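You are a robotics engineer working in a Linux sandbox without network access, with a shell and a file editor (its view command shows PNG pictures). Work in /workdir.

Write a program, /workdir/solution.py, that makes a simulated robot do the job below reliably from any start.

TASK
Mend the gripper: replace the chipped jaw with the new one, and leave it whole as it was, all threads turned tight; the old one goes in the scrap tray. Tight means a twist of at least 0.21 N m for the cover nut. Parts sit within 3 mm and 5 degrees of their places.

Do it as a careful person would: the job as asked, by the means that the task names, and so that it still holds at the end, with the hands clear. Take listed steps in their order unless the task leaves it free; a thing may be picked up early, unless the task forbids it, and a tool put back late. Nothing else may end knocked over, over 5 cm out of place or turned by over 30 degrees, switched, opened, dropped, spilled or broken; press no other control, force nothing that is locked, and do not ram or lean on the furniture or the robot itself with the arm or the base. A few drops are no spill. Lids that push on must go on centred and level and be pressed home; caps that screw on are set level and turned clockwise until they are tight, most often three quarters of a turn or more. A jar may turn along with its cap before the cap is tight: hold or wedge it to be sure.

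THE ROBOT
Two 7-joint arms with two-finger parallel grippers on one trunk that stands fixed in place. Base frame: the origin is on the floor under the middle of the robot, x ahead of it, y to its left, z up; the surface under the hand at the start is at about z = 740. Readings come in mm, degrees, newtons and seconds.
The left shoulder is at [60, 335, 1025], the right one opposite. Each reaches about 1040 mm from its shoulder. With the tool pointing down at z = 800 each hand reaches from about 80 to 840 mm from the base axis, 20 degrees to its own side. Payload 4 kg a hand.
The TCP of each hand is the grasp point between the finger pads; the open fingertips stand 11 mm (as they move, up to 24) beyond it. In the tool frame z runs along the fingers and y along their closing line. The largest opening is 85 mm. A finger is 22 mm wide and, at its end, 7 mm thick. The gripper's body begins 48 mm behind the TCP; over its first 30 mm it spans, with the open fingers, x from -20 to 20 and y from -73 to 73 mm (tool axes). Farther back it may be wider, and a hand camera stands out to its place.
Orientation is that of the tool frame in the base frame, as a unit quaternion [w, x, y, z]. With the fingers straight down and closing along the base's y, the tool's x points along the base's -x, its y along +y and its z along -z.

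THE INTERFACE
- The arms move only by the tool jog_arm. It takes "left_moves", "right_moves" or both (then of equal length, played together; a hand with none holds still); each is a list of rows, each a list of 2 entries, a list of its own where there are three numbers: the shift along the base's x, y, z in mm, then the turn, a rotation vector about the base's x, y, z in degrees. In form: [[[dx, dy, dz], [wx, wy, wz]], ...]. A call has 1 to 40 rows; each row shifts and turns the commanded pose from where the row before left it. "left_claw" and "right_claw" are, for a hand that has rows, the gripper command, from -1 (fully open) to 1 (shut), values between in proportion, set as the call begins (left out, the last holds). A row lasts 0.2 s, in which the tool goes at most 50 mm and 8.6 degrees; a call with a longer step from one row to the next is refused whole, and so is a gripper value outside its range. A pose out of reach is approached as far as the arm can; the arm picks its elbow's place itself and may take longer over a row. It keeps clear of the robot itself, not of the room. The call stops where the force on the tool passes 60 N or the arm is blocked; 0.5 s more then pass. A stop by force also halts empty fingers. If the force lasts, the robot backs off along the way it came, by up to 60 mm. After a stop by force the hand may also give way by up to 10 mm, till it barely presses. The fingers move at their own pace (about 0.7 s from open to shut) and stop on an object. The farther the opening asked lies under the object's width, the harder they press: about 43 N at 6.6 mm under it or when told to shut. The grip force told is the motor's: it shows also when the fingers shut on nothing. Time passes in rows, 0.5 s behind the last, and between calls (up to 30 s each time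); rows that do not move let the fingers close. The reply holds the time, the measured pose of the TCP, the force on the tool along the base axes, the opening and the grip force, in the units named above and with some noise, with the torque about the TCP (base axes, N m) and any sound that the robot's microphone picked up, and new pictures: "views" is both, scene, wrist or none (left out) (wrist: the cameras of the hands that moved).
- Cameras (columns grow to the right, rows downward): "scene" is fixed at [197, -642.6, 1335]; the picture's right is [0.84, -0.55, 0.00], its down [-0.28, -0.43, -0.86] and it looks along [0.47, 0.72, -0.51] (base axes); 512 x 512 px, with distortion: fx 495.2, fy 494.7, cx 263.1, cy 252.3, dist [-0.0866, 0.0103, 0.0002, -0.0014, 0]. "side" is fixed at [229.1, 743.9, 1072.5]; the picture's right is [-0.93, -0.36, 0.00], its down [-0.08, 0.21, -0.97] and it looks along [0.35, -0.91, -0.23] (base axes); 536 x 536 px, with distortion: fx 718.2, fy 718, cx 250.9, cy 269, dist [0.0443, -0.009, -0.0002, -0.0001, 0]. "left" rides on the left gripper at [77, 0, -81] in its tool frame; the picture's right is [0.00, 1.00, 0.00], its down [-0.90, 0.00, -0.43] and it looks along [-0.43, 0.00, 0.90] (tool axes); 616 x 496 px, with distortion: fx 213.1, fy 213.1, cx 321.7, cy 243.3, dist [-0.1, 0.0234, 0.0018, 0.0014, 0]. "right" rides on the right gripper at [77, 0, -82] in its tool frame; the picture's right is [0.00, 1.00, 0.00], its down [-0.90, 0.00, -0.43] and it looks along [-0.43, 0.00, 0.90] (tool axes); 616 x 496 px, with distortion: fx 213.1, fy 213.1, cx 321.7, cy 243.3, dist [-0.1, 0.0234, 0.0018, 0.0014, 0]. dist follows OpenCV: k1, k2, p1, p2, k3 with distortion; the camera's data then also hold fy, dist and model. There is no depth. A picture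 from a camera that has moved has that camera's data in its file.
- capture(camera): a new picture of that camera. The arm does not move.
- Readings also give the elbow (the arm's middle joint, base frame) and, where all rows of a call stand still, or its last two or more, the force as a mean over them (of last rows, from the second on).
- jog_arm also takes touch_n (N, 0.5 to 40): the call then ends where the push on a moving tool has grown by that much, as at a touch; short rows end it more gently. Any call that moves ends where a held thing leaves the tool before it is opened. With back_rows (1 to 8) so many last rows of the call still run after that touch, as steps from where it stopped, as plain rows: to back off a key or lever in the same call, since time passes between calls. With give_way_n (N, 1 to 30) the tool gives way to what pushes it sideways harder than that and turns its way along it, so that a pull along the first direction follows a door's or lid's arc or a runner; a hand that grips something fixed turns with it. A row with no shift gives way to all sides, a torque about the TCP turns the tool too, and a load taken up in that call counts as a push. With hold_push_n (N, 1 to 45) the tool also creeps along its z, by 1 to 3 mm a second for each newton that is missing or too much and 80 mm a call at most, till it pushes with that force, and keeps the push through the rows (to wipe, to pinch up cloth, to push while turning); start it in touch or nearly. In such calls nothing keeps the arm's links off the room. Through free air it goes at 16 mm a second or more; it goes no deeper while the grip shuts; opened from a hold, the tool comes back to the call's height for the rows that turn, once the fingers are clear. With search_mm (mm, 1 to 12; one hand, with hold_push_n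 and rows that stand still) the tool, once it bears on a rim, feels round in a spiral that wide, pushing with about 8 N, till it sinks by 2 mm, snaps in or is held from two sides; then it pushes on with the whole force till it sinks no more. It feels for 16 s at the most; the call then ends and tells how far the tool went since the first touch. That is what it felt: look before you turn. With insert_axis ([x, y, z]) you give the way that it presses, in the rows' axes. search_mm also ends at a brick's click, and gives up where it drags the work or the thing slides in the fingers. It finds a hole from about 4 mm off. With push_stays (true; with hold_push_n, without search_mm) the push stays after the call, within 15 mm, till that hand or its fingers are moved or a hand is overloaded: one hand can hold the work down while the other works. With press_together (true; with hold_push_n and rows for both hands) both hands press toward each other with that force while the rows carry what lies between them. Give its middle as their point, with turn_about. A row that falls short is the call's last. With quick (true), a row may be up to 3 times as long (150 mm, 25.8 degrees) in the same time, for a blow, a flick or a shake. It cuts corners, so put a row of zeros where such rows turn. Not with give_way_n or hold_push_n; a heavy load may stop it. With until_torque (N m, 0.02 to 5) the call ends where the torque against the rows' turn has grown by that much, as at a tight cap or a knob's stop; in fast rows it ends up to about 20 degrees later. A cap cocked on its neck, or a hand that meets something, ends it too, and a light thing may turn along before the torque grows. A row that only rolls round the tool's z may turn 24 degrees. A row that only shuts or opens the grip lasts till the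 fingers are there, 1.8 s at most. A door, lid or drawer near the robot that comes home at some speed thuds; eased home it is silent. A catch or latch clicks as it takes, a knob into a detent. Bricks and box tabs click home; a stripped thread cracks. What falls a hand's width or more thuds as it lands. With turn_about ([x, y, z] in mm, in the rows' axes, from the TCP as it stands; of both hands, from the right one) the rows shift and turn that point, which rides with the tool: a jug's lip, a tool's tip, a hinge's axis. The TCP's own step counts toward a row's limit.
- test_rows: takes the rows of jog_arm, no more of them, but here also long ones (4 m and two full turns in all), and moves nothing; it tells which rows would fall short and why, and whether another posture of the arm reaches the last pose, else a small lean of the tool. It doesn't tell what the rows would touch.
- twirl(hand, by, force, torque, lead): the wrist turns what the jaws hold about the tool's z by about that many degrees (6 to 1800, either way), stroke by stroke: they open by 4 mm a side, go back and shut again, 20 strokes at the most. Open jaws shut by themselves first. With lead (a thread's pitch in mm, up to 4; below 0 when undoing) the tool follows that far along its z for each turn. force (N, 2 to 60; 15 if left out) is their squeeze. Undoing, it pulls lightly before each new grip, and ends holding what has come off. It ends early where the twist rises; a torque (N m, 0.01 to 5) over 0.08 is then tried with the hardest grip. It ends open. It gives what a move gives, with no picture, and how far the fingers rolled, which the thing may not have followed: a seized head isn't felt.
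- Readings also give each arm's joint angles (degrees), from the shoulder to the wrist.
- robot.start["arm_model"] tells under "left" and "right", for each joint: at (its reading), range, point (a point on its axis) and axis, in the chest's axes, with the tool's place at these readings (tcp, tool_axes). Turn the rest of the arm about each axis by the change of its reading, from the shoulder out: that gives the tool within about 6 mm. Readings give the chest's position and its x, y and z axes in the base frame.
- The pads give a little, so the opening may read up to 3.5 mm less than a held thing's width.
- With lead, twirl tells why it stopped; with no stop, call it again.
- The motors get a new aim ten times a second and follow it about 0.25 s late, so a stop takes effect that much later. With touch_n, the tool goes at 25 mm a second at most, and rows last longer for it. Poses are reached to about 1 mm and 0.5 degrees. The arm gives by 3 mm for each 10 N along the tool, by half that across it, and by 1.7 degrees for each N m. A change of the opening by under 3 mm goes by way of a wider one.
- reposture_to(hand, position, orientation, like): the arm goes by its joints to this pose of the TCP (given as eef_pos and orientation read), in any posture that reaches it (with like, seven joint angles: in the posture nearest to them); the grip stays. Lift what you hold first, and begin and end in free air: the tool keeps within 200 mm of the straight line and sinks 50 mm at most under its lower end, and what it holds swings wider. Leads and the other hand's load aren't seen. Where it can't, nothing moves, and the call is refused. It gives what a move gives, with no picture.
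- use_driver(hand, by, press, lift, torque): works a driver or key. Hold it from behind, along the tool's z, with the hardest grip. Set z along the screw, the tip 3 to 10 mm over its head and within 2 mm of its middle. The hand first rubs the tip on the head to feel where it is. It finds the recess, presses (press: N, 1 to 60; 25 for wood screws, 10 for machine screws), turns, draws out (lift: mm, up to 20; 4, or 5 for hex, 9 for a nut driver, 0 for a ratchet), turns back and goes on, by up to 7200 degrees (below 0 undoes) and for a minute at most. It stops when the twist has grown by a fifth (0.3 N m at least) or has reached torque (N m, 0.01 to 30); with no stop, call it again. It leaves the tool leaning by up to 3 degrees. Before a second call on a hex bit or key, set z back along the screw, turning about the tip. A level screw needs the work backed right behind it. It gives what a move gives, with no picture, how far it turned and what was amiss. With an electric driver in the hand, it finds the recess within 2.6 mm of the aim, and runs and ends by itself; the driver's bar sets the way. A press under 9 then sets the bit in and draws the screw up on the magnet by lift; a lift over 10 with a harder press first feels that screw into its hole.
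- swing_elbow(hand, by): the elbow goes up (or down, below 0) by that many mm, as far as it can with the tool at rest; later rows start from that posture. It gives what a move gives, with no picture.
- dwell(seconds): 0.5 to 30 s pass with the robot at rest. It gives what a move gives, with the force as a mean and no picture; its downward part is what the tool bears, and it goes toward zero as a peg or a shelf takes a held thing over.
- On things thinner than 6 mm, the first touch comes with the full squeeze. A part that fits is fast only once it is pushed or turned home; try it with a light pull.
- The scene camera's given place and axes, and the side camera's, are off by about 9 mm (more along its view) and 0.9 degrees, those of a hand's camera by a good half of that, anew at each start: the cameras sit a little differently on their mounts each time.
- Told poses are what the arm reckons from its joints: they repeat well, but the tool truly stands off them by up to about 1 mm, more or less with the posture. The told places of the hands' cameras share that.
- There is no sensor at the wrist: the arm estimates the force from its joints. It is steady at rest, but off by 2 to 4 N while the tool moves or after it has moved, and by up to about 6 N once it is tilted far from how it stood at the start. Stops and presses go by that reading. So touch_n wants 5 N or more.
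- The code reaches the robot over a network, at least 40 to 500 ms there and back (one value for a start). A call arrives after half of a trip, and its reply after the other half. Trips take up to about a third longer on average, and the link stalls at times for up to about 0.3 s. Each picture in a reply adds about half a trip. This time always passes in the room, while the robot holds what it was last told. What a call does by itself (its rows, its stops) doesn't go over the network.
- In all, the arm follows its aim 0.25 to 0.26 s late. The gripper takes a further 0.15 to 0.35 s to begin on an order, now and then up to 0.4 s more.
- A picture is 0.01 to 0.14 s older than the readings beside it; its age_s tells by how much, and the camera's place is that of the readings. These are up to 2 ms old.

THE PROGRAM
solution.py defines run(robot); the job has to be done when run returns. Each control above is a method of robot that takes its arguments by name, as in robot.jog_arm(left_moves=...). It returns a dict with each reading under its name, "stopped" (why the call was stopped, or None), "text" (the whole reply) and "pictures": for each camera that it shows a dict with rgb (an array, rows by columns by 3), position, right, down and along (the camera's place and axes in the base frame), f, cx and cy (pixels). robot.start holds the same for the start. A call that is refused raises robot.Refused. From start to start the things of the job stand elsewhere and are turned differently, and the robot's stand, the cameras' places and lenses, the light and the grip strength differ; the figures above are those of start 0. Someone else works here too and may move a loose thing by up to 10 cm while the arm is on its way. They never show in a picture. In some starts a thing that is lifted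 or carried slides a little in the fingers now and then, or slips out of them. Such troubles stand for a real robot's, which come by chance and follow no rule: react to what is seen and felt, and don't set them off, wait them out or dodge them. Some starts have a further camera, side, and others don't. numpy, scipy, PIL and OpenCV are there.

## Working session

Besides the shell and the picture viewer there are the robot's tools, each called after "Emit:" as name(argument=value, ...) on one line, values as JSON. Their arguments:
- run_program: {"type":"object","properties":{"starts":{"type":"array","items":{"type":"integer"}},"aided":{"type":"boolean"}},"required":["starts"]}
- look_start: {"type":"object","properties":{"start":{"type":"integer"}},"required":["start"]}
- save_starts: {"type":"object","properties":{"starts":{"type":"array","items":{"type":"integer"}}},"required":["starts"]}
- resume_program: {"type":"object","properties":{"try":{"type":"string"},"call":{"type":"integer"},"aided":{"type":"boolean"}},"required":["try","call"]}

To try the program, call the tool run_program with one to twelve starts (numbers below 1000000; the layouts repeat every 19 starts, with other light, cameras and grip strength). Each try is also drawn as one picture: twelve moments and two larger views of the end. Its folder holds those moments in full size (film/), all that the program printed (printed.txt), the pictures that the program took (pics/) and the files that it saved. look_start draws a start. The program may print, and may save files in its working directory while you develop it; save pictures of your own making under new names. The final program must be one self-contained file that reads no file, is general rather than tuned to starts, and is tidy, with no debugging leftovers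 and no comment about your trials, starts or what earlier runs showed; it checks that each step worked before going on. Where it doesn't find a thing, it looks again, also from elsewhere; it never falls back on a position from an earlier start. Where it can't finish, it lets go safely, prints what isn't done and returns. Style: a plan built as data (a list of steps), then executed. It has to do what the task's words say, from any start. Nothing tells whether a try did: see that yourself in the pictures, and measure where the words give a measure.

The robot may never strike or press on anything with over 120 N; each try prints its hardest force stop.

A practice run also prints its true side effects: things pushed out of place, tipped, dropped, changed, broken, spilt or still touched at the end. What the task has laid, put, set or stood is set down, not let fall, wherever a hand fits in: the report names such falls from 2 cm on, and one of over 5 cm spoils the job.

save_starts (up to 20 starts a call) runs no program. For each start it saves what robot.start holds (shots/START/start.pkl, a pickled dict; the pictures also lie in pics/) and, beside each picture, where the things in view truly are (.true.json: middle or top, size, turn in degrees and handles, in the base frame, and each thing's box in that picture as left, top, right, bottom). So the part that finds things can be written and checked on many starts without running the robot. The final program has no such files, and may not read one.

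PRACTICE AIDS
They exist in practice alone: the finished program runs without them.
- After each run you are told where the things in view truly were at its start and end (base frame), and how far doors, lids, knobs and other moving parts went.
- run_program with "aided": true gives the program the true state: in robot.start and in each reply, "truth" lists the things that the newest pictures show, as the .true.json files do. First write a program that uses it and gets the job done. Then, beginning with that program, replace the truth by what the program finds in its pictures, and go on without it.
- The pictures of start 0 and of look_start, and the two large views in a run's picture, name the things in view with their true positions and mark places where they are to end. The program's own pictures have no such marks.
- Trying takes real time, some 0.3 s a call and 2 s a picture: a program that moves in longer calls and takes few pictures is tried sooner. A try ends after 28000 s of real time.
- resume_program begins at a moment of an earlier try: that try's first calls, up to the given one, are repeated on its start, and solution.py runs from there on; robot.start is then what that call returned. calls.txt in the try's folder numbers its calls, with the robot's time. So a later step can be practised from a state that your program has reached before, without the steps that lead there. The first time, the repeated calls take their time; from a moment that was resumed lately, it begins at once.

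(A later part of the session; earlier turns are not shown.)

```bash
cd /workdir && cat src/30_vision.py src/40_search.py
```

```text
# ---------------------------------------------------------------- pictures

# A pixel has the tint of the nearest of these colours, once the picture is balanced on the bench.
SWATCHES = {
    'green': [(120, 143, 131)],
    'dim green': [(68, 82, 75)],
    'black': [(16, 18, 17), (34, 36, 36)],
    'slate': [(45, 52, 72), (14, 24, 42), (98, 104, 124)],
    'grey': [(75, 75, 77), (135, 135, 137)],
    'white': [(215, 215, 215)],
    'blue': [(50, 115, 215), (15, 50, 115), (115, 175, 250)],
    'brass': [(200, 165, 50), (90, 70, 12), (250, 235, 130), (252, 252, 180), (62, 62, 22)],
    'orange': [(220, 110, 45), (130, 55, 12), (235, 160, 115)],
    'brown': [(56, 36, 20)],
    'red': [(200, 50, 45), (115, 20, 17), (215, 110, 108)],
}
# In per cent, the tints that each paint shows. Steel mirrors what is round it, or the lights.
LOOKS = {
    'bench': {'green': 85, 'dim green': 12},
    'housing': {'slate': 75, 'black': 10, 'grey': 10, 'dim green': 1, 'blue': 1},
    'fittings': {'slate': 40, 'black': 10, 'grey': 10, 'dim green': 10, 'blue': 10, 'brass': 15, 'white': 3},
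    'steel': {'green': 20, 'dim green': 25, 'slate': 20, 'grey': 20, 'white': 2, 'blue': 5, 'red': 8},
    'lit steel': {'grey': 45, 'white': 40, 'slate': 5, 'green': 3, 'dim green': 3},
    'blue': {'blue': 88, 'slate': 4, 'green': 4, 'dim green': 2},
    'brass': {'brass': 85, 'white': 5, 'dim green': 5},
    'orange': {'orange': 80, 'white': 6, 'grey': 6, 'brown': 4, 'red': 3},
    'brown': {'brown': 70, 'black': 10, 'grey': 5, 'slate': 5, 'orange': 3, 'red': 3},
    'red': {'red': 95},
    'paper': {'white': 45, 'grey': 20, 'slate': 20, 'blue': 8, 'brass': 3, 'black': 2, 'orange': 1},
    'hand': {'black': 80, 'grey': 10, 'green': 5},
}
PAINTS = list(LOOKS)
LIKELIHOOD = np.log([[look.get(tint, 0.5) for tint in SWATCHES] for look in LOOKS.values()])
STEEL, LIT_STEEL = PAINTS.index('steel'), PAINTS.index('lit steel')


def colour_code(rgb):
    red, green, blue = np.moveaxis(np.log(np.asarray(rgb, np.float32) + 8), -1, 0)
    return np.stack([red - green, blue - green, (red + green + blue) / 12], -1)


def tints_of(rgb):
    """For each pixel the index of its tint."""
    red, green, blue = np.moveaxis(rgb, -1, 0)
    bench = (green > 1.04 * red) & (green < 1.5 * red) & (green > 0.97 * blue) & (green > 60)
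    gain = SWATCHES['green'][0] / np.median(rgb[bench], 0) if bench.mean() > 0.02 else 1
    gain = 1 + (gain - 1) * np.clip((255 - rgb.max(2, keepdims=True)) / 30, 0, 1)
    swatches = colour_code([colour for colours in SWATCHES.values() for colour in colours])
    tints = np.array([i for i, colours in enumerate(SWATCHES.values()) for _ in colours])
    return tints[(2 * colour_code(rgb * gain) @ swatches.T - (swatches ** 2).sum(1)).argmax(-1)]


Match = namedtuple('Match', 'points pixels normals offsets clear weights')


class View:
    """A picture with its camera, and the hand's pose and opening when it was taken."""

    def __init__(self, picture, mount_error, tool, opening):
        self.told = np.eye(4)
        axes = np.array([picture[k] for k in ('right', 'down', 'along')], float).T
        self.told[:3, :3] = Rotation.from_matrix(axes).as_matrix()
        self.told[:3, 3] = picture['position']
        self.mount(mount_error)
        self.focal = np.array([picture['f'], picture.get('fy', picture['f'])], float)
        self.centre = np.array([picture['cx'], picture['cy']], float)
        self.lens = np.array(picture.get('dist', np.zeros(5)), float)
        self.rgb = cv2.GaussianBlur(np.asarray(picture['rgb'], np.float32), (0, 0), 0.6)
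        self.size = np.array(self.rgb.shape[1::-1])
        self.hand = [(finger_shape(round(opening)), tool)]

    def mount(self, error):
        self.pose = self.told @ error

    @property
    def eye(self):
        return self.pose[:3, 3]

    def project(self, points):
        local = (points - self.eye) @ self.pose[:3, :3]
        x, y = np.moveaxis(np.clip(local[..., :2] / np.maximum(local[..., 2:], 1), -3, 3), -1, 0)
        k1, k2, p1, p2, k3 = self.lens
        r2 = x * x + y * y
        radial = 1 + r2 * (k1 + r2 * (k2 + r2 * k3))
        bent = np.stack([x * radial + 2 * p1 * x * y + p2 * (r2 + 2 * x * x),
                         y * radial + 2 * p2 * x * y + p1 * (r2 + 2 * y * y)], -1)
        return bent * self.focal + self.centre

    def inside(self, pixels, border=4):
        return ((pixels > border) & (pixels < self.size - 1 - border)).all(-1)

    def rays(self):
        """Each pixel's direction in the camera's axes."""
        flat = (np.stack(np.meshgrid(*map(np.arange, self.size)), -1) - self.centre) / self.focal
        flat = cv2.undistortPoints(flat.reshape(-1, 1, 2), np.eye(3), self.lens).reshape(flat.shape)
        return normalised(np.dstack([flat, np.ones(flat.shape[:2])])).astype(np.float32)

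    def tints(self):
        return tints_of(self.rgb)

    def grain(self):
        """The edges near each pixel as a complex number: their clearness, and twice their normal's angle."""
        slope = (cv2.Sobel(self.rgb, -1, 1, 0) + 1j * cv2.Sobel(self.rgb, -1, 0, 1)) / 8
        grain = (slope ** 2).sum(2)
        grain /= abs(grain) + faint(self.rgb) ** 2
        return cv2.GaussianBlur(grain.real, (0, 0), 1) + 1j * cv2.GaussianBlur(grain.imag, (0, 0), 1)

    def window(self, points):
        """The slices of the picture that hold the points."""
        pixels = self.project(points)
        low = np.clip(pixels.min(0) - 3, 0, self.size).astype(int)
        high = np.clip(pixels.max(0) + 4, 0, self.size).astype(int)
        return slice(low[1], high[1]), slice(low[0], high[0])

    def shows_bench(self, points):
        pixels = self.project(points)
        columns, rows = np.moveaxis(np.clip(pixels, 0, self.size - 1).astype(int), -1, 0)
        return self.inside(pixels) & (LIKELIHOOD[PAINTS.index('bench'), self.tints[rows, columns]] > 0)

    def render(self, shape, pose):
        """The window that a shape shows in, and there its depth and the index of its paint."""
        box = self.window(apply(pose, shape.points))
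        rays = self.rays[box] @ (self.pose[:3, :3].T @ pose[:3, :3])
        depth, paint = np.full(rays.shape[:2], np.inf), np.zeros(rays.shape[:2], int)
        for solid in shape.solids:
            here, normals = solid.cast(apply(inverse(pose), self.eye), rays)
            nearer = here < depth
            depth[nearer], paint[nearer] = here[nearer], PAINTS.index(solid.paint)
            if solid.paint == 'steel':
                mirrored = rays - 2 * normals * (rays * normals).sum(-1, keepdims=True)
                paint[nearer & (mirrored @ pose[2, :3] > 0.1)] = LIT_STEEL
        return box, depth, paint

    def backdrop(self, things):
        """Depth and paint of each pixel, were there only the bench, the hand and these things."""
        depth = (BENCH_Z - 25 - self.eye[2]) / np.minimum(self.rays @ self.pose[2, :3], -1e-3)
        paint = np.zeros(depth.shape, int)
        for shape, pose in [*things, *self.hand]:
            box, here, its_paint = self.render(shape, pose)
            nearer = here < depth[box]
            depth[box][nearer], paint[box][nearer] = here[nearer], its_paint[nearer]
        return depth, paint

    def outline(self, shape, pose, others=()):
        """The visible edge points of a shape, their pixels and the edges' normals there."""
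        index = shape.visible(pose, self.eye, [*others, *self.hand])
        points = apply(pose, shape.points[index])
        pixels = self.project(points)
        run = self.project(points + shape.tangents[index] @ pose[:3, :3].T) - pixels
        scale = self.focal[0] / np.linalg.norm(points - self.eye, axis=1)
        keep = self.inside(pixels) & (np.linalg.norm(run, axis=1) > 0.25 * scale)
        return points[keep], pixels[keep], normalised(run[keep, ::-1] * (1, -1))

    def match_edges(self, shape, pose, others, reach):
        """For a shape's visible edge points: how far off the likeliest edge lies, within so many pixels."""
        points, pixels, normals = self.outline(shape, pose, others)
        if not len(points):
            return Match(points, pixels, normals, *np.zeros((3, 0)))
        steps = np.arange(-reach - 1, reach + 1.01, 0.5)
        spots = pixels[:, None] + steps[:, None] * normals[:, None]
        aside = normals[:, None, ::-1] * (1, -1)
        profile = sum(cv2.remap(self.rgb, (spots + k * aside).astype(np.float32), None,
                                cv2.INTER_CUBIC, borderMode=cv2.BORDER_REPLICATE)
                      for k in (-1, 0, 1)) / 3
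        slope = np.linalg.norm(profile[:, 2:] - profile[:, :-2], axis=2)
        before, here, after = slope[:, :-2], slope[:, 1:-1], slope[:, 2:]
        steps = steps[2:-2]
        clear = here ** 2 / (here ** 2 + faint(profile[:, 2:-2]) ** 2) * (here >= before) * (here > after)
        best = np.arange(len(pixels)), (clear * np.exp(-(steps / reach) ** 2)).argmax(1)
        bend = np.minimum(before[best] - 2 * here[best] + after[best], -1e-6)
        offsets = steps[best[1]] + np.clip(0.25 * (before[best] - after[best]) / bend, -0.25, 0.25)
        weights = clear[best] / (1 + (offsets / (0.45 * reach)) ** 2)
        return Match(points, pixels, normals, offsets, clear[best], weights)


def faint(rgb):
    """The slope, in levels to a pixel, of an edge that barely shows among these colours."""
    return 3 + 0.07 * rgb.mean(-1)


def edge_equations(view, match, pivot):
    """Weighted linear equations in the small shift and turn that lay matched points on their edges."""
    rates = np.stack([((view.project(match.points + 0.1 * axis) - match.pixels) * match.normals).sum(1) / 0.1
                      for axis in np.eye(3)], 1)
    rates = np.c_[rates, np.radians(np.cross(match.points - pivot, rates))]
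    return rates * match.weights[:, None], match.offsets * match.weights


def leeway(x=0.0, y=0.0, z=0.0, roll=0.0, pitch=0.0, yaw=0.0, axes=np.eye(4)):
    """By how much a pose may be off along and about some axes: rows of shift and turn in base axes."""
    return np.diag([x, y, z, roll, pitch, yaw]) @ np.kron(np.eye(2), axes[:3, :3].T)


def fit_pose(views, shape, pose, others, motions):
    """Refine a pose on the edges in the views, within a leeway."""
    total = np.zeros(6)
    for reach in (4, 3, 3, 2, 2, 1.5, 1.5):
        pivot = apply(pose, shape.middle)
        rates, offsets = map(np.concatenate, zip(*[
            edge_equations(view, view.match_edges(shape, pose, others, reach), pivot) for view in views]))
        rates = rates @ motions.T
        step = 1.2 * np.linalg.solve(rates.T @ rates + 2 * np.eye(6), rates.T @ offsets - 2 * total)
        total += step
        step = step @ motions
        pose = shift(*step[:3]) @ about(pivot, turn(*step[3:])) @ pose
    return pose


def edge_match(views, shape, pose, others=()):
    """The share of the shape's visible edge points that lie on edges in the views."""
    matches = [view.match_edges(shape, pose, others, 2) for view in views]
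    return sum(m.clear @ np.exp(-m.offsets ** 2) for m in matches) / (5 + sum(len(m.clear) for m in matches))


# ---------------------------------------------------------------- finding things

EDGE_WEIGHT = 12
DIRECTIONS = normalised(RANDOM.normal(size=(300, 3)))
Sketch = namedtuple('Sketch', 'points normals paints area tangents length in_view')


@functools.cache
def sketch_of(shape):
    """A few points on a shape's faces, then on its sharp edges, and which of them show from each direction."""
    area = sum(solid.hull.area for solid in shape.solids) / 300
    patches = [(point, normal, PAINTS.index(solid.paint)) for solid in shape.solids
               for point, normal in zip(*solid.patches(area)) if shape.distance(point + normal) > 0]
    points, normals, paints = map(np.array, zip(*patches))
    sharp = np.flatnonzero(shape.sharp)
    edges = sharp[::math.ceil(len(sharp) / 200)]
    points = np.vstack([points, shape.points[edges]])
    in_view = np.array([~shape.hides(points, shape.middle + (shape.radius + 180) * d) for d in DIRECTIONS])
    return Sketch(points, normals, paints, area, shape.tangents[edges],
                  shape.spacing * len(sharp) / len(edges), in_view)


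class Evidence:
    """What a view shows beyond the bench, the hand and the things whose places are known."""

    def __init__(self, view, others):
        self.view = view
        self.depth, paint = view.backdrop(others)
        self.known = LIKELIHOOD[paint, view.tints]

    def pixels_of(self, points):
        """The points' pixel indices, and the pixels to a mm there: 0 where they don't show."""
        pixels = self.view.project(points)
        inside = self.view.inside(pixels)
        pixels = np.where(inside[..., None], pixels + 0.5, 0).astype(int)
        index = pixels[..., 1], pixels[..., 0]
        distance = np.linalg.norm(points - self.view.eye, axis=-1)
        return index, inside * (distance < self.depth[index] + 4) * self.view.focal[0] / distance

    def votes(self, paints, points, size):
        """How well a patch of these paints, so many mm wide, would suit each point; and if it shows."""
        index, scale = self.pixels_of(points)
        best = LIKELIHOOD[[PAINTS.index(paint) for paint in paints]].max(0)
        gain = np.maximum(best[self.view.tints] - self.known - 1, 0)
        return cv2.GaussianBlur(gain, (0, 0), 0.3 * size)[index] * (scale > 0), scale > 0

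    def scores(self, shape, poses):
        """How much better the view is explained with the shape in each of many poses."""
        sketch, view = sketch_of(shape), self.view
        count = len(sketch.paints)
        turns, places = poses[:, :3, :3], poses[:, :3, 3]
        eyes = np.einsum('nj,njk->nk', view.eye - places, turns)
        index, scale = self.pixels_of(sketch.points @ turns.transpose(0, 2, 1) + places[:, None])
        scale *= sketch.in_view[((eyes - shape.middle) @ DIRECTIONS.T).argmax(1)]
        sights = normalised(eyes[:, None] - sketch.points)
        facing = np.maximum((sights[:, :count] * sketch.normals).sum(2), 0)
        faces, edges = tuple(i[:, :count] for i in index), tuple(i[:, count:] for i in index)
        mirrored = 2 * facing[..., None] * sketch.normals - sights[:, :count]
        lit = (sketch.paints == STEEL) & (np.einsum('nmj,nj->nm', mirrored, turns[:, 2]) > 0.1)
        gain = LIKELIHOOD[np.where(lit, LIT_STEEL, sketch.paints), view.tints[faces]] - self.known[faces]
        picture_axes = (view.pose[:3, 0] + 1j * view.pose[:3, 1]) @ turns
        normals = np.einsum('nmj,nj->nm', np.cross(sights[:, count:], sketch.tangents), picture_axes)
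        agreement = (view.grain[edges] * normals.conj() ** 2).real / (abs(normals) + 1e-6)
        return (sketch.area * (gain * facing * scale[:, :count] ** 2).sum(1)
                + EDGE_WEIGHT * sketch.length * (agreement * scale[:, count:]).sum(1))


def likely_spots(evidence, thing, near, span):
    """A few places, best first, where the views show a thing's paints and no known thing explains them."""
    points = np.mgrid[280:900:7, -620:480:7, 10:140:14].reshape(3, -1).T + BENCH_Z * UP
    away = np.linalg.norm(points[:, :2] - near[:2], axis=1)
    points, away = points[away < span], away[away < span]
    votes, shows = map(np.array, zip(*[e.votes(thing.marks, points, thing.patch) for e in evidence]))
    votes = (np.sqrt(votes).sum(0) / (shows.sum(0) + 0.5)) ** 2 * (1 - 0.5 * away / span)
    spots = []
    while len(spots) < 3 and votes.max() > 0.1:
        spots.append(points[votes.argmax()])
        votes[np.linalg.norm((points - spots[-1])[:, :2], axis=1) < thing.shape.radius + 15] = 0
    return spots


def climb(evidence, shape, poses, motions, trials=150):
    """Better the poses by ever smaller random steps, dropping the worst as they go; best first."""
    def scored(candidates):
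        sunk = BENCH_Z - 3 - (candidates[:, 2, :3] @ shape.corners.T).min(1) - candidates[:, 2, 3]
        candidates[:, 2, 3] += np.maximum(sunk, 0)
        return np.concatenate([sum(e.scores(shape, candidates[i:i + 100]) for e in evidence)
                               for i in range(0, len(candidates), 100)])

    poses = np.array(poses)
    scores = scored(poses)
    for size, keep in zip(np.geomspace(1, 0.08, 12), np.geomspace(trials / 5, 10, 12)):
        best = np.argsort(-scores)[:round(keep)]
        poses, scores = poses[best], scores[best]
        tried = np.repeat(poses, max(5, round(0.5 * trials / len(poses))), 0)
        steps = RANDOM.normal(size=(len(tried), 6)) * RANDOM.uniform(0.2, 1, (len(tried), 1)) * size @ motions
        middles = tried[:, :3, :3] @ shape.middle + tried[:, :3, 3] + steps[:, :3]
        tried[:, :3, :3] = Rotation.from_rotvec(steps[:, 3:], degrees=True).as_matrix() @ tried[:, :3, :3]
        tried[:, :3, 3] = middles - tried[:, :3, :3] @ shape.middle
        new_scores = scored(tried).reshape(len(poses), -1)
        better = new_scores.max(1) > scores
        poses[better] = tried.reshape(len(poses), -1, 4, 4)[better, new_scores.argmax(1)[better]]
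        scores = np.maximum(scores, new_scores.max(1))
    return poses[np.argsort(-scores)]


def best_fit(evidence, shape, poses, others, motions):
    """Fit each of some poses to the edges, and give the one that then explains the views best."""
    poses = np.array([fit_pose([e.view for e in evidence], shape, pose, others, motions) for pose in poses])
    return poses[sum(e.scores(shape, poses) for e in evidence).argmax()]


def search_pose(evidence, shape, spot, others, standing):
    """The pose near a spot in which a shape explains the views best: standing on the bench, or any."""
    count, wide = (600 if standing else 4000), shape.radius / 4
    poses = np.tile(np.eye(4), (count, 1, 1))
    poses[:, :3, :3] = Rotation.from_quat(RANDOM.normal(size=(count, 4))).as_matrix()
    poses[:600, :3, :3] = Rotation.from_rotvec(np.outer(np.arange(600), UP)).as_matrix()
    poses[:, :3, 3] = spot + RANDOM.normal(size=(count, 3)) * wide - poses[:, :3, :3] @ shape.middle
    if standing:
        poses[:, 2, 3] = BENCH_Z
    motions = leeway(wide, wide, 1, yaw=15) if standing else leeway(wide, wide, wide, 15, 15, 15)
    return best_fit(evidence, shape, climb(evidence, shape, poses, motions, 0.4 * count)[:6], others, motions)


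def likeness(views, shape, pose, others):
    """How well a shape in a pose agrees with the views, in edges and in tints, from 0 to 1."""
    suits = [np.zeros(20)]
    for view in views:
        box, depth, paint = view.render(shape, pose)
        shown = np.isfinite(depth)
        points = apply(view.pose, view.rays[box][shown] * depth[shown, None])
        hidden = np.zeros(len(points), bool)
        for other, where in [*others, *view.hand]:
            hidden |= other.hides(apply(inverse(where), points), apply(inverse(where), view.eye))
        suits.append(LIKELIHOOD[paint, view.tints[box]][shown][~hidden] > math.log(4.5))
    return edge_match(views, shape, pose, others) * np.concatenate(suits).mean() ** 2


def calibrate(views, shape, pose):
    """Fit how the hand camera sits on its mount, and a level shape's pose, to views from all round."""
    def poses_for(x):
        mount_error = shift(*x[:3]) @ turn(*x[3:6])
        for view in views:
            view.mount(mount_error)
        return mount_error, pose @ shift(*x[6:9]) @ turn(z=x[9])

    def misfit(x):
        where = poses_for(x)[1]
        return np.concatenate([
            (((view.project(apply(where @ inverse(start), m.points)) - m.pixels) * m.normals).sum(1) - m.offsets)
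            * m.weights for view, start, m in zip(views, starts, matches)])

    unknowns = np.zeros(10)
    starts = [climb([Evidence(view, ())], shape, [pose], leeway(10, 10, 10, yaw=5))[0] for view in views]
    for reach in (4, 6, 5, 5, 4, 4, 3, 3, 2, 2, 2, 1.5, 1.5):
        matches = [view.match_edges(shape, start, (), reach) for view, start in zip(views, starts)]
        unknowns = least_squares(misfit, unknowns).x
        starts = [poses_for(unknowns)[1]] * len(views)
    return poses_for(unknowns)
```

```bash
cd /workdir && cat src/50_arm.py src/60_bench.py
```

```text
# ---------------------------------------------------------------- the arm

UPPER_ARM, FOREARM, HAND_LENGTH = 421.0, 314.0, 310.0


class Arm:
    """One arm: its readings, the pose that it is commanded to, and its moves."""

    def __init__(self, robot, side):
        self.robot, self.side = robot, side
        self.mirror = 1 if side == 'right' else -1
        self.shoulder = np.array([60.0, -335.0 * self.mirror, 1025.0])
        self.mount_error = np.eye(4)
        self.readings = robot.start
        self.aim, self.moves_since_reset = self.pose, 1

    def reading(self, name):
        return self.readings[f'{self.side}_{name}']

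    @property
    def pose(self):
        w, x, y, z = self.reading('orientation')
        return shift(*self.reading('eef_pos')) @ turn(*Rotation.from_quat([x, y, z, w]).as_rotvec(degrees=True))

    @property
    def opening(self):
        return self.reading('grip_width')

    def bearing(self, position):
        """The direction of a point from the shoulder."""
        return math.degrees(math.atan2(*(position - self.shoulder)[1::-1]))

    def angles(self, pose, near_spin=0.0):
        """The tool's tilt from straight down, and its spin from the middle of the wrist's range."""
        tilt = swing(-UP, pose[:3, 2])
        spin = heading(turn(*-tilt) @ pose) - self.bearing(pose[:3, 3])
        return tilt, near_spin + wrapped(spin - near_spin)

    @property
    def spin(self):
        return self.angles(self.aim, self.mirror * self.reading('joint angles')[6])[1]

    def pointing(self, target, distance, spin, tilt=0.0):
        """The pose that points at a target from a distance, leaning back toward the shoulder."""
        return (shift(*target) @ turn(z=self.bearing(np.array(target))) @ turn(y=-tilt)
                @ shift(z=distance) @ turn(z=spin - 180) @ DOWN)

    def strain(self, poses):
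        """How awkward each pose is with the elbow up; infinite if it is out of reach."""
        axes = poses[..., :3, 2]
        to_wrist = poses[..., :3, 3] - HAND_LENGTH * axes - self.shoulder
        span, along = np.linalg.norm(to_wrist, axis=-1), normalised(to_wrist)
        run = (FOREARM ** 2 - UPPER_ARM ** 2 + span[..., None] ** 2) / (2 * span[..., None])
        drop = np.sqrt(np.maximum(FOREARM ** 2 - run ** 2, 0))
        forearm = normalised(run * along - drop * normalised(UP - along * along[..., 2:]))
        bend, roll, tilt = np.degrees(np.arccos(np.clip([
            (forearm * axes).sum(-1), (normalised(np.cross(axes, forearm)) * poses[..., :3, 1]).sum(-1),
            -axes[..., 2]], -1, 1)))
        possible = (span > 290) & (span < 722) & (bend > 15) & (bend < 112) & (roll < 155) & (tilt < 63)
        return np.where(possible, tilt / 10 + (roll / 110) ** 4 + np.maximum(span - 690, 0) / 8, np.inf)

    def path(self, goals, step, start=None):
        """Poses from the start through the goals, near enough for one row each, within the wrist's range."""
        pose, (tilt, spin) = (self.aim, self.angles(self.aim, self.spin)) if start is None else (start, self.angles(start))
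        poses = []
        for goal in goals:
            here = np.r_[pose[:3, 3], tilt, spin + self.bearing(pose[:3, 3])]
            pose, (tilt, spin) = goal, self.angles(goal)
            change = np.r_[pose[:3, 3], tilt, spin + self.bearing(pose[:3, 3])] - here
            count = math.ceil(max(1, np.linalg.norm(change[:3]) / step, (np.linalg.norm(change[3:6]) + abs(change[6])) / 8))
            for at in here + np.outer(np.arange(1, count + 1) / count, change):
                poses.append(shift(*at[:3]) @ turn(*at[3:6]) @ turn(z=at[6] - 180) @ DOWN)
        return poses

    def rows(self, poses):
        moves = [[(b - a)[:3, 3].tolist(), turn_between(a, b).tolist()] for a, b in zip([self.aim, *poses], poses)]
        return {f'{self.side}_moves': moves}

    def can_follow(self, goals):
        poses = self.path(goals, 45)
        poses = poses[::-math.ceil(len(poses) / 40)][::-1]
        try:
            return 'fall short' not in self.robot.test_rows(**self.rows(poses))['text']
        except self.robot.Refused:
            return False

    def jog(self, poses, opening=None, **options):
        """Run through the poses, a row each. Gives why the arm stopped, or None."""
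        if opening is not None:
            options[f'{self.side}_claw'] = float(np.clip(1 - 2 * opening / 85, -1, 1))
        for first in range(0, len(poses), 40):
            part = poses[first:first + 40]
            self.readings = self.robot.jog_arm(**self.rows(part), **options)
            self.aim = part[-1]
            stop = self.readings['stopped'] or ('out of reach' if 'out of reach' in self.readings['text'] else None)
            if stop or 'hold_push_n' in options:
                self.aim, self.moves_since_reset = self.pose, 0
                return stop
        return None

    def go(self, *goals, step=45, **options):
        """Move through free air, where the readings also tell how the commanded pose stands."""
        stop = self.jog([*self.path(goals, step), goals[-1]], **options)
        if stop:
            raise Setback(f'the arm stopped on its way ({stop})')
        self.moves_since_reset += 1
        share = 1 if gap(self.aim, self.pose)[0] > 2 else 1 / min(self.moves_since_reset, 5)
        self.aim = placed(turn(*share * turn_between(self.aim, self.pose)) @ self.aim,
                          (self.aim + share * (self.pose - self.aim))[:3, 3])

    def feel(self, goal, force, step=2.5):
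        """Move toward a pose until a touch. Gives why the arm stopped, or None."""
        return self.jog(self.path([goal], step), touch_n=force)

    def roll(self, angle, rise=0.0, **options):
        """Turn about the tool's axis, clockwise seen from behind it."""
        count = max(1, math.ceil(abs(angle) / 22))
        return self.jog([self.aim @ shift(z=-rise * i / count) @ turn(z=angle * i / count)
                         for i in range(1, count + 1)], **options)

    def set_opening(self, opening):
        self.jog([self.aim], opening)

    def twirl(self, **options):
        self.readings = self.robot.twirl(hand=self.side, **options)
        self.aim, self.moves_since_reset = self.pose, 0
        return self.readings['stopped'] or ''

    def look(self):
        picture = self.robot.capture(camera=self.side)['pictures'][self.side]
        return View(picture, self.mount_error, self.pose, self.opening)


# ---------------------------------------------------------------- knowing the bench

SURVEYS = [[(560, -330, 130), (580, -100, 130), (560, 130, 130)],
           [(520, 150, -90), (600, -60, 0), (620, -250, -120), (520, -450, 60)]]
CALIBRATION_VIEWS = [(135, 28), (135, 0), (45, 0), (-45, 28), (-45, 0), (-135, 0)]
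SEARCH_OFFSETS = [(0, 0, 0), (-110, 0, 0), (0, -150, 0), (0, 150, 0), (110, 0, 0)]
LIKE_ENOUGH = 0.27


class Bench:
    """Where the things are, how to look for them, and how the hand gets round them."""

    def __init__(self, arm):
        self.arm = arm
        self.where = {}
        self.views = []
        self.held, self.in_hand = None, None

    @property
    def z(self):
        return self.where['housing'][2, 3]

    def seat(self, name):
        return self.where['housing'] @ THINGS[name].seat

    def middle(self, name):
        return apply(self.where[name], THINGS[name].shape.middle)

    def others(self, *names):
        return [(THINGS[name].shape, pose) for name, pose in self.where.items() if name not in (*names, self.held)]

    def load(self):
        return [(THINGS[self.held].shape, self.arm.pose @ self.in_hand)] if self.held else []

    def room(self, tool, opening, *without):
        """The least distance from the hand, and what it holds, to the bench and the things on it."""
        pieces = [(finger_shape(round(opening)), tool), (WRIST, tool)]
        if self.held:
            pieces.append((THINGS[self.held].shape, tool @ self.in_hand))
        others = self.others(*without)
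        return min(min(clearance(shape, pose, others), lowest(shape, pose) - self.z) for shape, pose in pieces)

    def travel(self, goal, opening=None):
        """Go up, across as low as is safe, and down to a pose."""
        arm = self.arm
        widest = max(arm.opening, opening or 0)
        for z in np.arange(min(arm.aim[2, 3], goal[2, 3]), 1150, 10):
            ends = [at_height(pose, max(z, pose[2, 3])) for pose in (arm.aim, goal)]
            if all(self.room(pose, widest) > 13 for pose in arm.path(ends, 15, start=ends[0])):
                break
        if not self.held:
            return arm.go(*ends, goal, opening=opening)
        arm.go(ends[0], step=15)
        self.check_grip()
        arm.go(ends[1], step=30)
        self.check_grip()
        if ends[1][2, 3] > goal[2, 3] + 1:
            arm.go(goal, step=5, touch_n=8)
            self.check_grip()

    def holding(self):
        return self.arm.opening > 5 and self.arm.reading('grip_force') > 5

    def check_grip(self):
        if not self.holding():
            raise Setback(f'the {self.held} slipped out of the fingers')
        self.where[self.held] = self.arm.pose @ self.in_hand

    def look_at(self, target, spin, height, tilt=0):
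        """A view of a point from about the given height over the bench, leaning as far as the reach needs."""
        for angle, more in itertools.product(range(tilt, 60, 4), (0, 30, 60)):
            distance = (self.z + height + more - target[2]) / math.cos(math.radians(angle))
            pose = self.arm.pointing(target, max(distance, 60), spin, angle)
            if np.isfinite(self.arm.strain(pose)) and self.room(pose, 85) > 20:
                self.travel(pose, 85)
                return [self.arm.look()]
        return []

    def best_match(self, thing, views, others, near, span, standing):
        """The likeliest pose of a thing round a point, and its likeness."""
        evidence = [Evidence(view, others) for view in views]
        best = None, 0.0
        for spot in likely_spots(evidence, thing, near, span):
            pose = search_pose(evidence, thing.shape, spot, others, standing)
            best = max(best, (pose, likeness(views, thing.shape, pose, others)), key=lambda match: match[1])
            if best[1] > 1.5 * LIKE_ENOUGH:
                break
        return best

    def find_gripper(self):
        """Survey the bench, then measure the gripper and the hand camera's mounting from close by."""
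        arm, survey = self.arm, []
        for targets in SURVEYS:
            for x, y, spin in targets:
                arm.go(arm.pointing((x, y, BENCH_Z), 320, spin, 15), opening=85)
                survey.append(arm.look())
            pose, match = self.best_match(GRIPPER, survey, [], np.array([560, -100]), 600, standing=True)
            if match > LIKE_ENOUGH / 2:
                break
        else:
            raise Setback('the gripper is not to be seen')
        self.where = {name: pose @ seat for name, seat in AS_FOUND.items()}
        close = [view for spin, tilt in CALIBRATION_VIEWS for view in self.look_at(self.middle('cover'), spin, 168, tilt)]
        arm.mount_error, pose = calibrate(close, GRIPPER.shape, pose)
        evidence = [Evidence(view, [(HOUSING, pose), (COVER, pose @ AS_FOUND['cover'])]) for view in close]
        either_way = np.array([pose, pose @ turn(z=180)])
        chipped = sum(e.scores(CHIPPED_JAW, either_way @ AS_FOUND['chipped jaw'])
                      + e.scores(JAW, either_way @ AS_FOUND['good jaw']) for e in evidence)
        pose = either_way[chipped.argmax()]
        if likeness(close, GRIPPER.shape, pose, []) < 1.5 * LIKE_ENOUGH:
            raise Setback('the gripper could not be measured')
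        self.where = {name: pose @ seat for name, seat in AS_FOUND.items()}
        for view in survey:
            view.mount(arm.mount_error)
        for name in ('leaflet', 'tray', 'new jaw'):
            found, match = self.best_match(THINGS[name], survey, self.others(), pose[:3, 3], 700, standing=True)
            if match > LIKE_ENOUGH:
                self.where[name] = found
            elif name != 'leaflet':
                self.search(name, self.middle('housing'), 500)

    def settled(self, name, pose):
        """A measured pose, made level and set on the bench or the seat where it nearly is so."""
        thing = THINGS[name]
        middle, axis = apply(pose, thing.shape.middle), pose[:3, 2]
        level_now = math.radians(lean(axis)) * thing.shape.radius < 2
        if level_now:
            pose = about(middle, turn(*swing(axis, UP))) @ pose
            for z in [self.z] + ([self.seat(name)[2, 3]] if thing.grips else []):
                pose = at_height(pose, z) if abs(pose[2, 3] - z) < 2.2 else pose
        if thing.shape is NUT:
            across_it = self.where['housing'][:3, 1] if level_now else np.cross(UP, axis)
            x, y, _ = across_it @ pose[:3, :3]
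            pose = pose @ turn(z=math.degrees(math.atan2(-x, y)))
        return pose

    def recognise(self, name, views, guesses):
        """Tell whether the views show a thing near one of some poses, and note where."""
        shape, others = THINGS[name].shape, self.others(name)
        evidence = [Evidence(view, others) for view in views]
        pose = best_fit(evidence, shape, guesses, others, leeway(3, 3, 2, 3, 3, 5))
        if likeness(views, shape, pose, others) < 1.5 * LIKE_ENOUGH:
            return False
        self.where[name] = self.settled(name, pose)
        return True

    def search(self, name, near, span):
        """Look for a thing in any pose: round a point, then from farther off, then closely at what shows."""
        thing, others = THINGS[name], self.others(name)
        for offset in SEARCH_OFFSETS:
            views = [view for spin in (120, 0, -120) for view in self.look_at(near + offset, spin, 200)]
            for spot in likely_spots([Evidence(view, others) for view in views], thing, near + offset, span):
                self.views = views
                if np.linalg.norm((spot - near - offset)[:2]) > 50:
                    self.views = [view for spin in (-120, 0, 120) for view in self.look_at(spot, spin, 180)] or views
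                pose, match = self.best_match(thing, self.views, others, spot, 20, standing=not thing.grips)
                if match > LIKE_ENOUGH:
                    self.where[name] = self.settled(name, pose)
                    return
        raise Setback(f'the {name} is not to be seen')

    def locate(self, name, *guesses):
        """Measure where a thing is now: where it was last, at one of the guesses, or wherever it has got to."""
        near = self.middle(name)
        spins = (90, -90) if self.arm.spin > 0 else (-90, 90)
        self.views = [view for spin in spins for view in self.look_at(near, spin, 170)]
        if not (self.views and self.recognise(name, self.views, [self.where[name], *guesses])):
            self.search(name, near, 260)

    def realign(self, name, view):
        """Measure the housing or the tray from right over it; gives the motion from where it was thought to be."""
        shape, before, others = THINGS[name].shape, self.where[name], self.others(name) + self.load()
        pose = before
        if name == 'tray':
            pose = climb([Evidence(view, others)], shape, [pose], leeway(50, 50, yaw=15), 400)[0]
        pose = fit_pose([view], shape, pose, others, leeway(3, 3, yaw=2))
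        if likeness([view], shape, pose, others) < LIKE_ENOUGH / 2:
            raise Setback(f'the {name} is no longer where it was')
        for other in self.where:
            if other == name or np.linalg.norm((self.where[other] - before)[:2, 3]) < 60:
                self.where[other] = pose @ inverse(before) @ self.where[other]
        return pose @ inverse(before)

    def free_spots(self, name):
        """Spots that the last views show bare and that suit a part, each with a cost; the best first."""
        radius = np.linalg.norm(THINGS[name].shape.corners[:, :2], axis=1).max() + 30
        centre = self.where['housing'][:3, 3]
        spots = centre + np.mgrid[-300:41:20, -340:341:20, 0:1].reshape(3, -1).T
        probes = spots[:, None] + level([(0, 0), *circle(radius / 2, sides=8), *circle(radius - 10, sides=16)], 0)
        bare = np.any([view.shows_bench(probes) for view in self.views], 0).all(1)
        costs = np.linalg.norm(spots - centre, axis=1) / 100 + np.linalg.norm(spots - self.middle(name), axis=1) / 50
        for other in self.where.keys() - {name}:
            shape, lane = THINGS[other].shape, (self.middle(other) - centre) * (1, 1, 0)
            bare &= shape.distance(apply(inverse(self.where[other]), spots + 5 * UP)) > radius
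            if other != 'leaflet':
                along = np.clip((spots - centre) @ lane / (lane @ lane + 1), 0, 1)
                off_lane = np.linalg.norm(spots - centre - np.outer(along, lane), axis=1)
                costs += np.maximum(radius + 25 - off_lane, 0) / 25
        return [(costs[i], spots[i]) for i in np.argsort(costs) if bare[i]]
```

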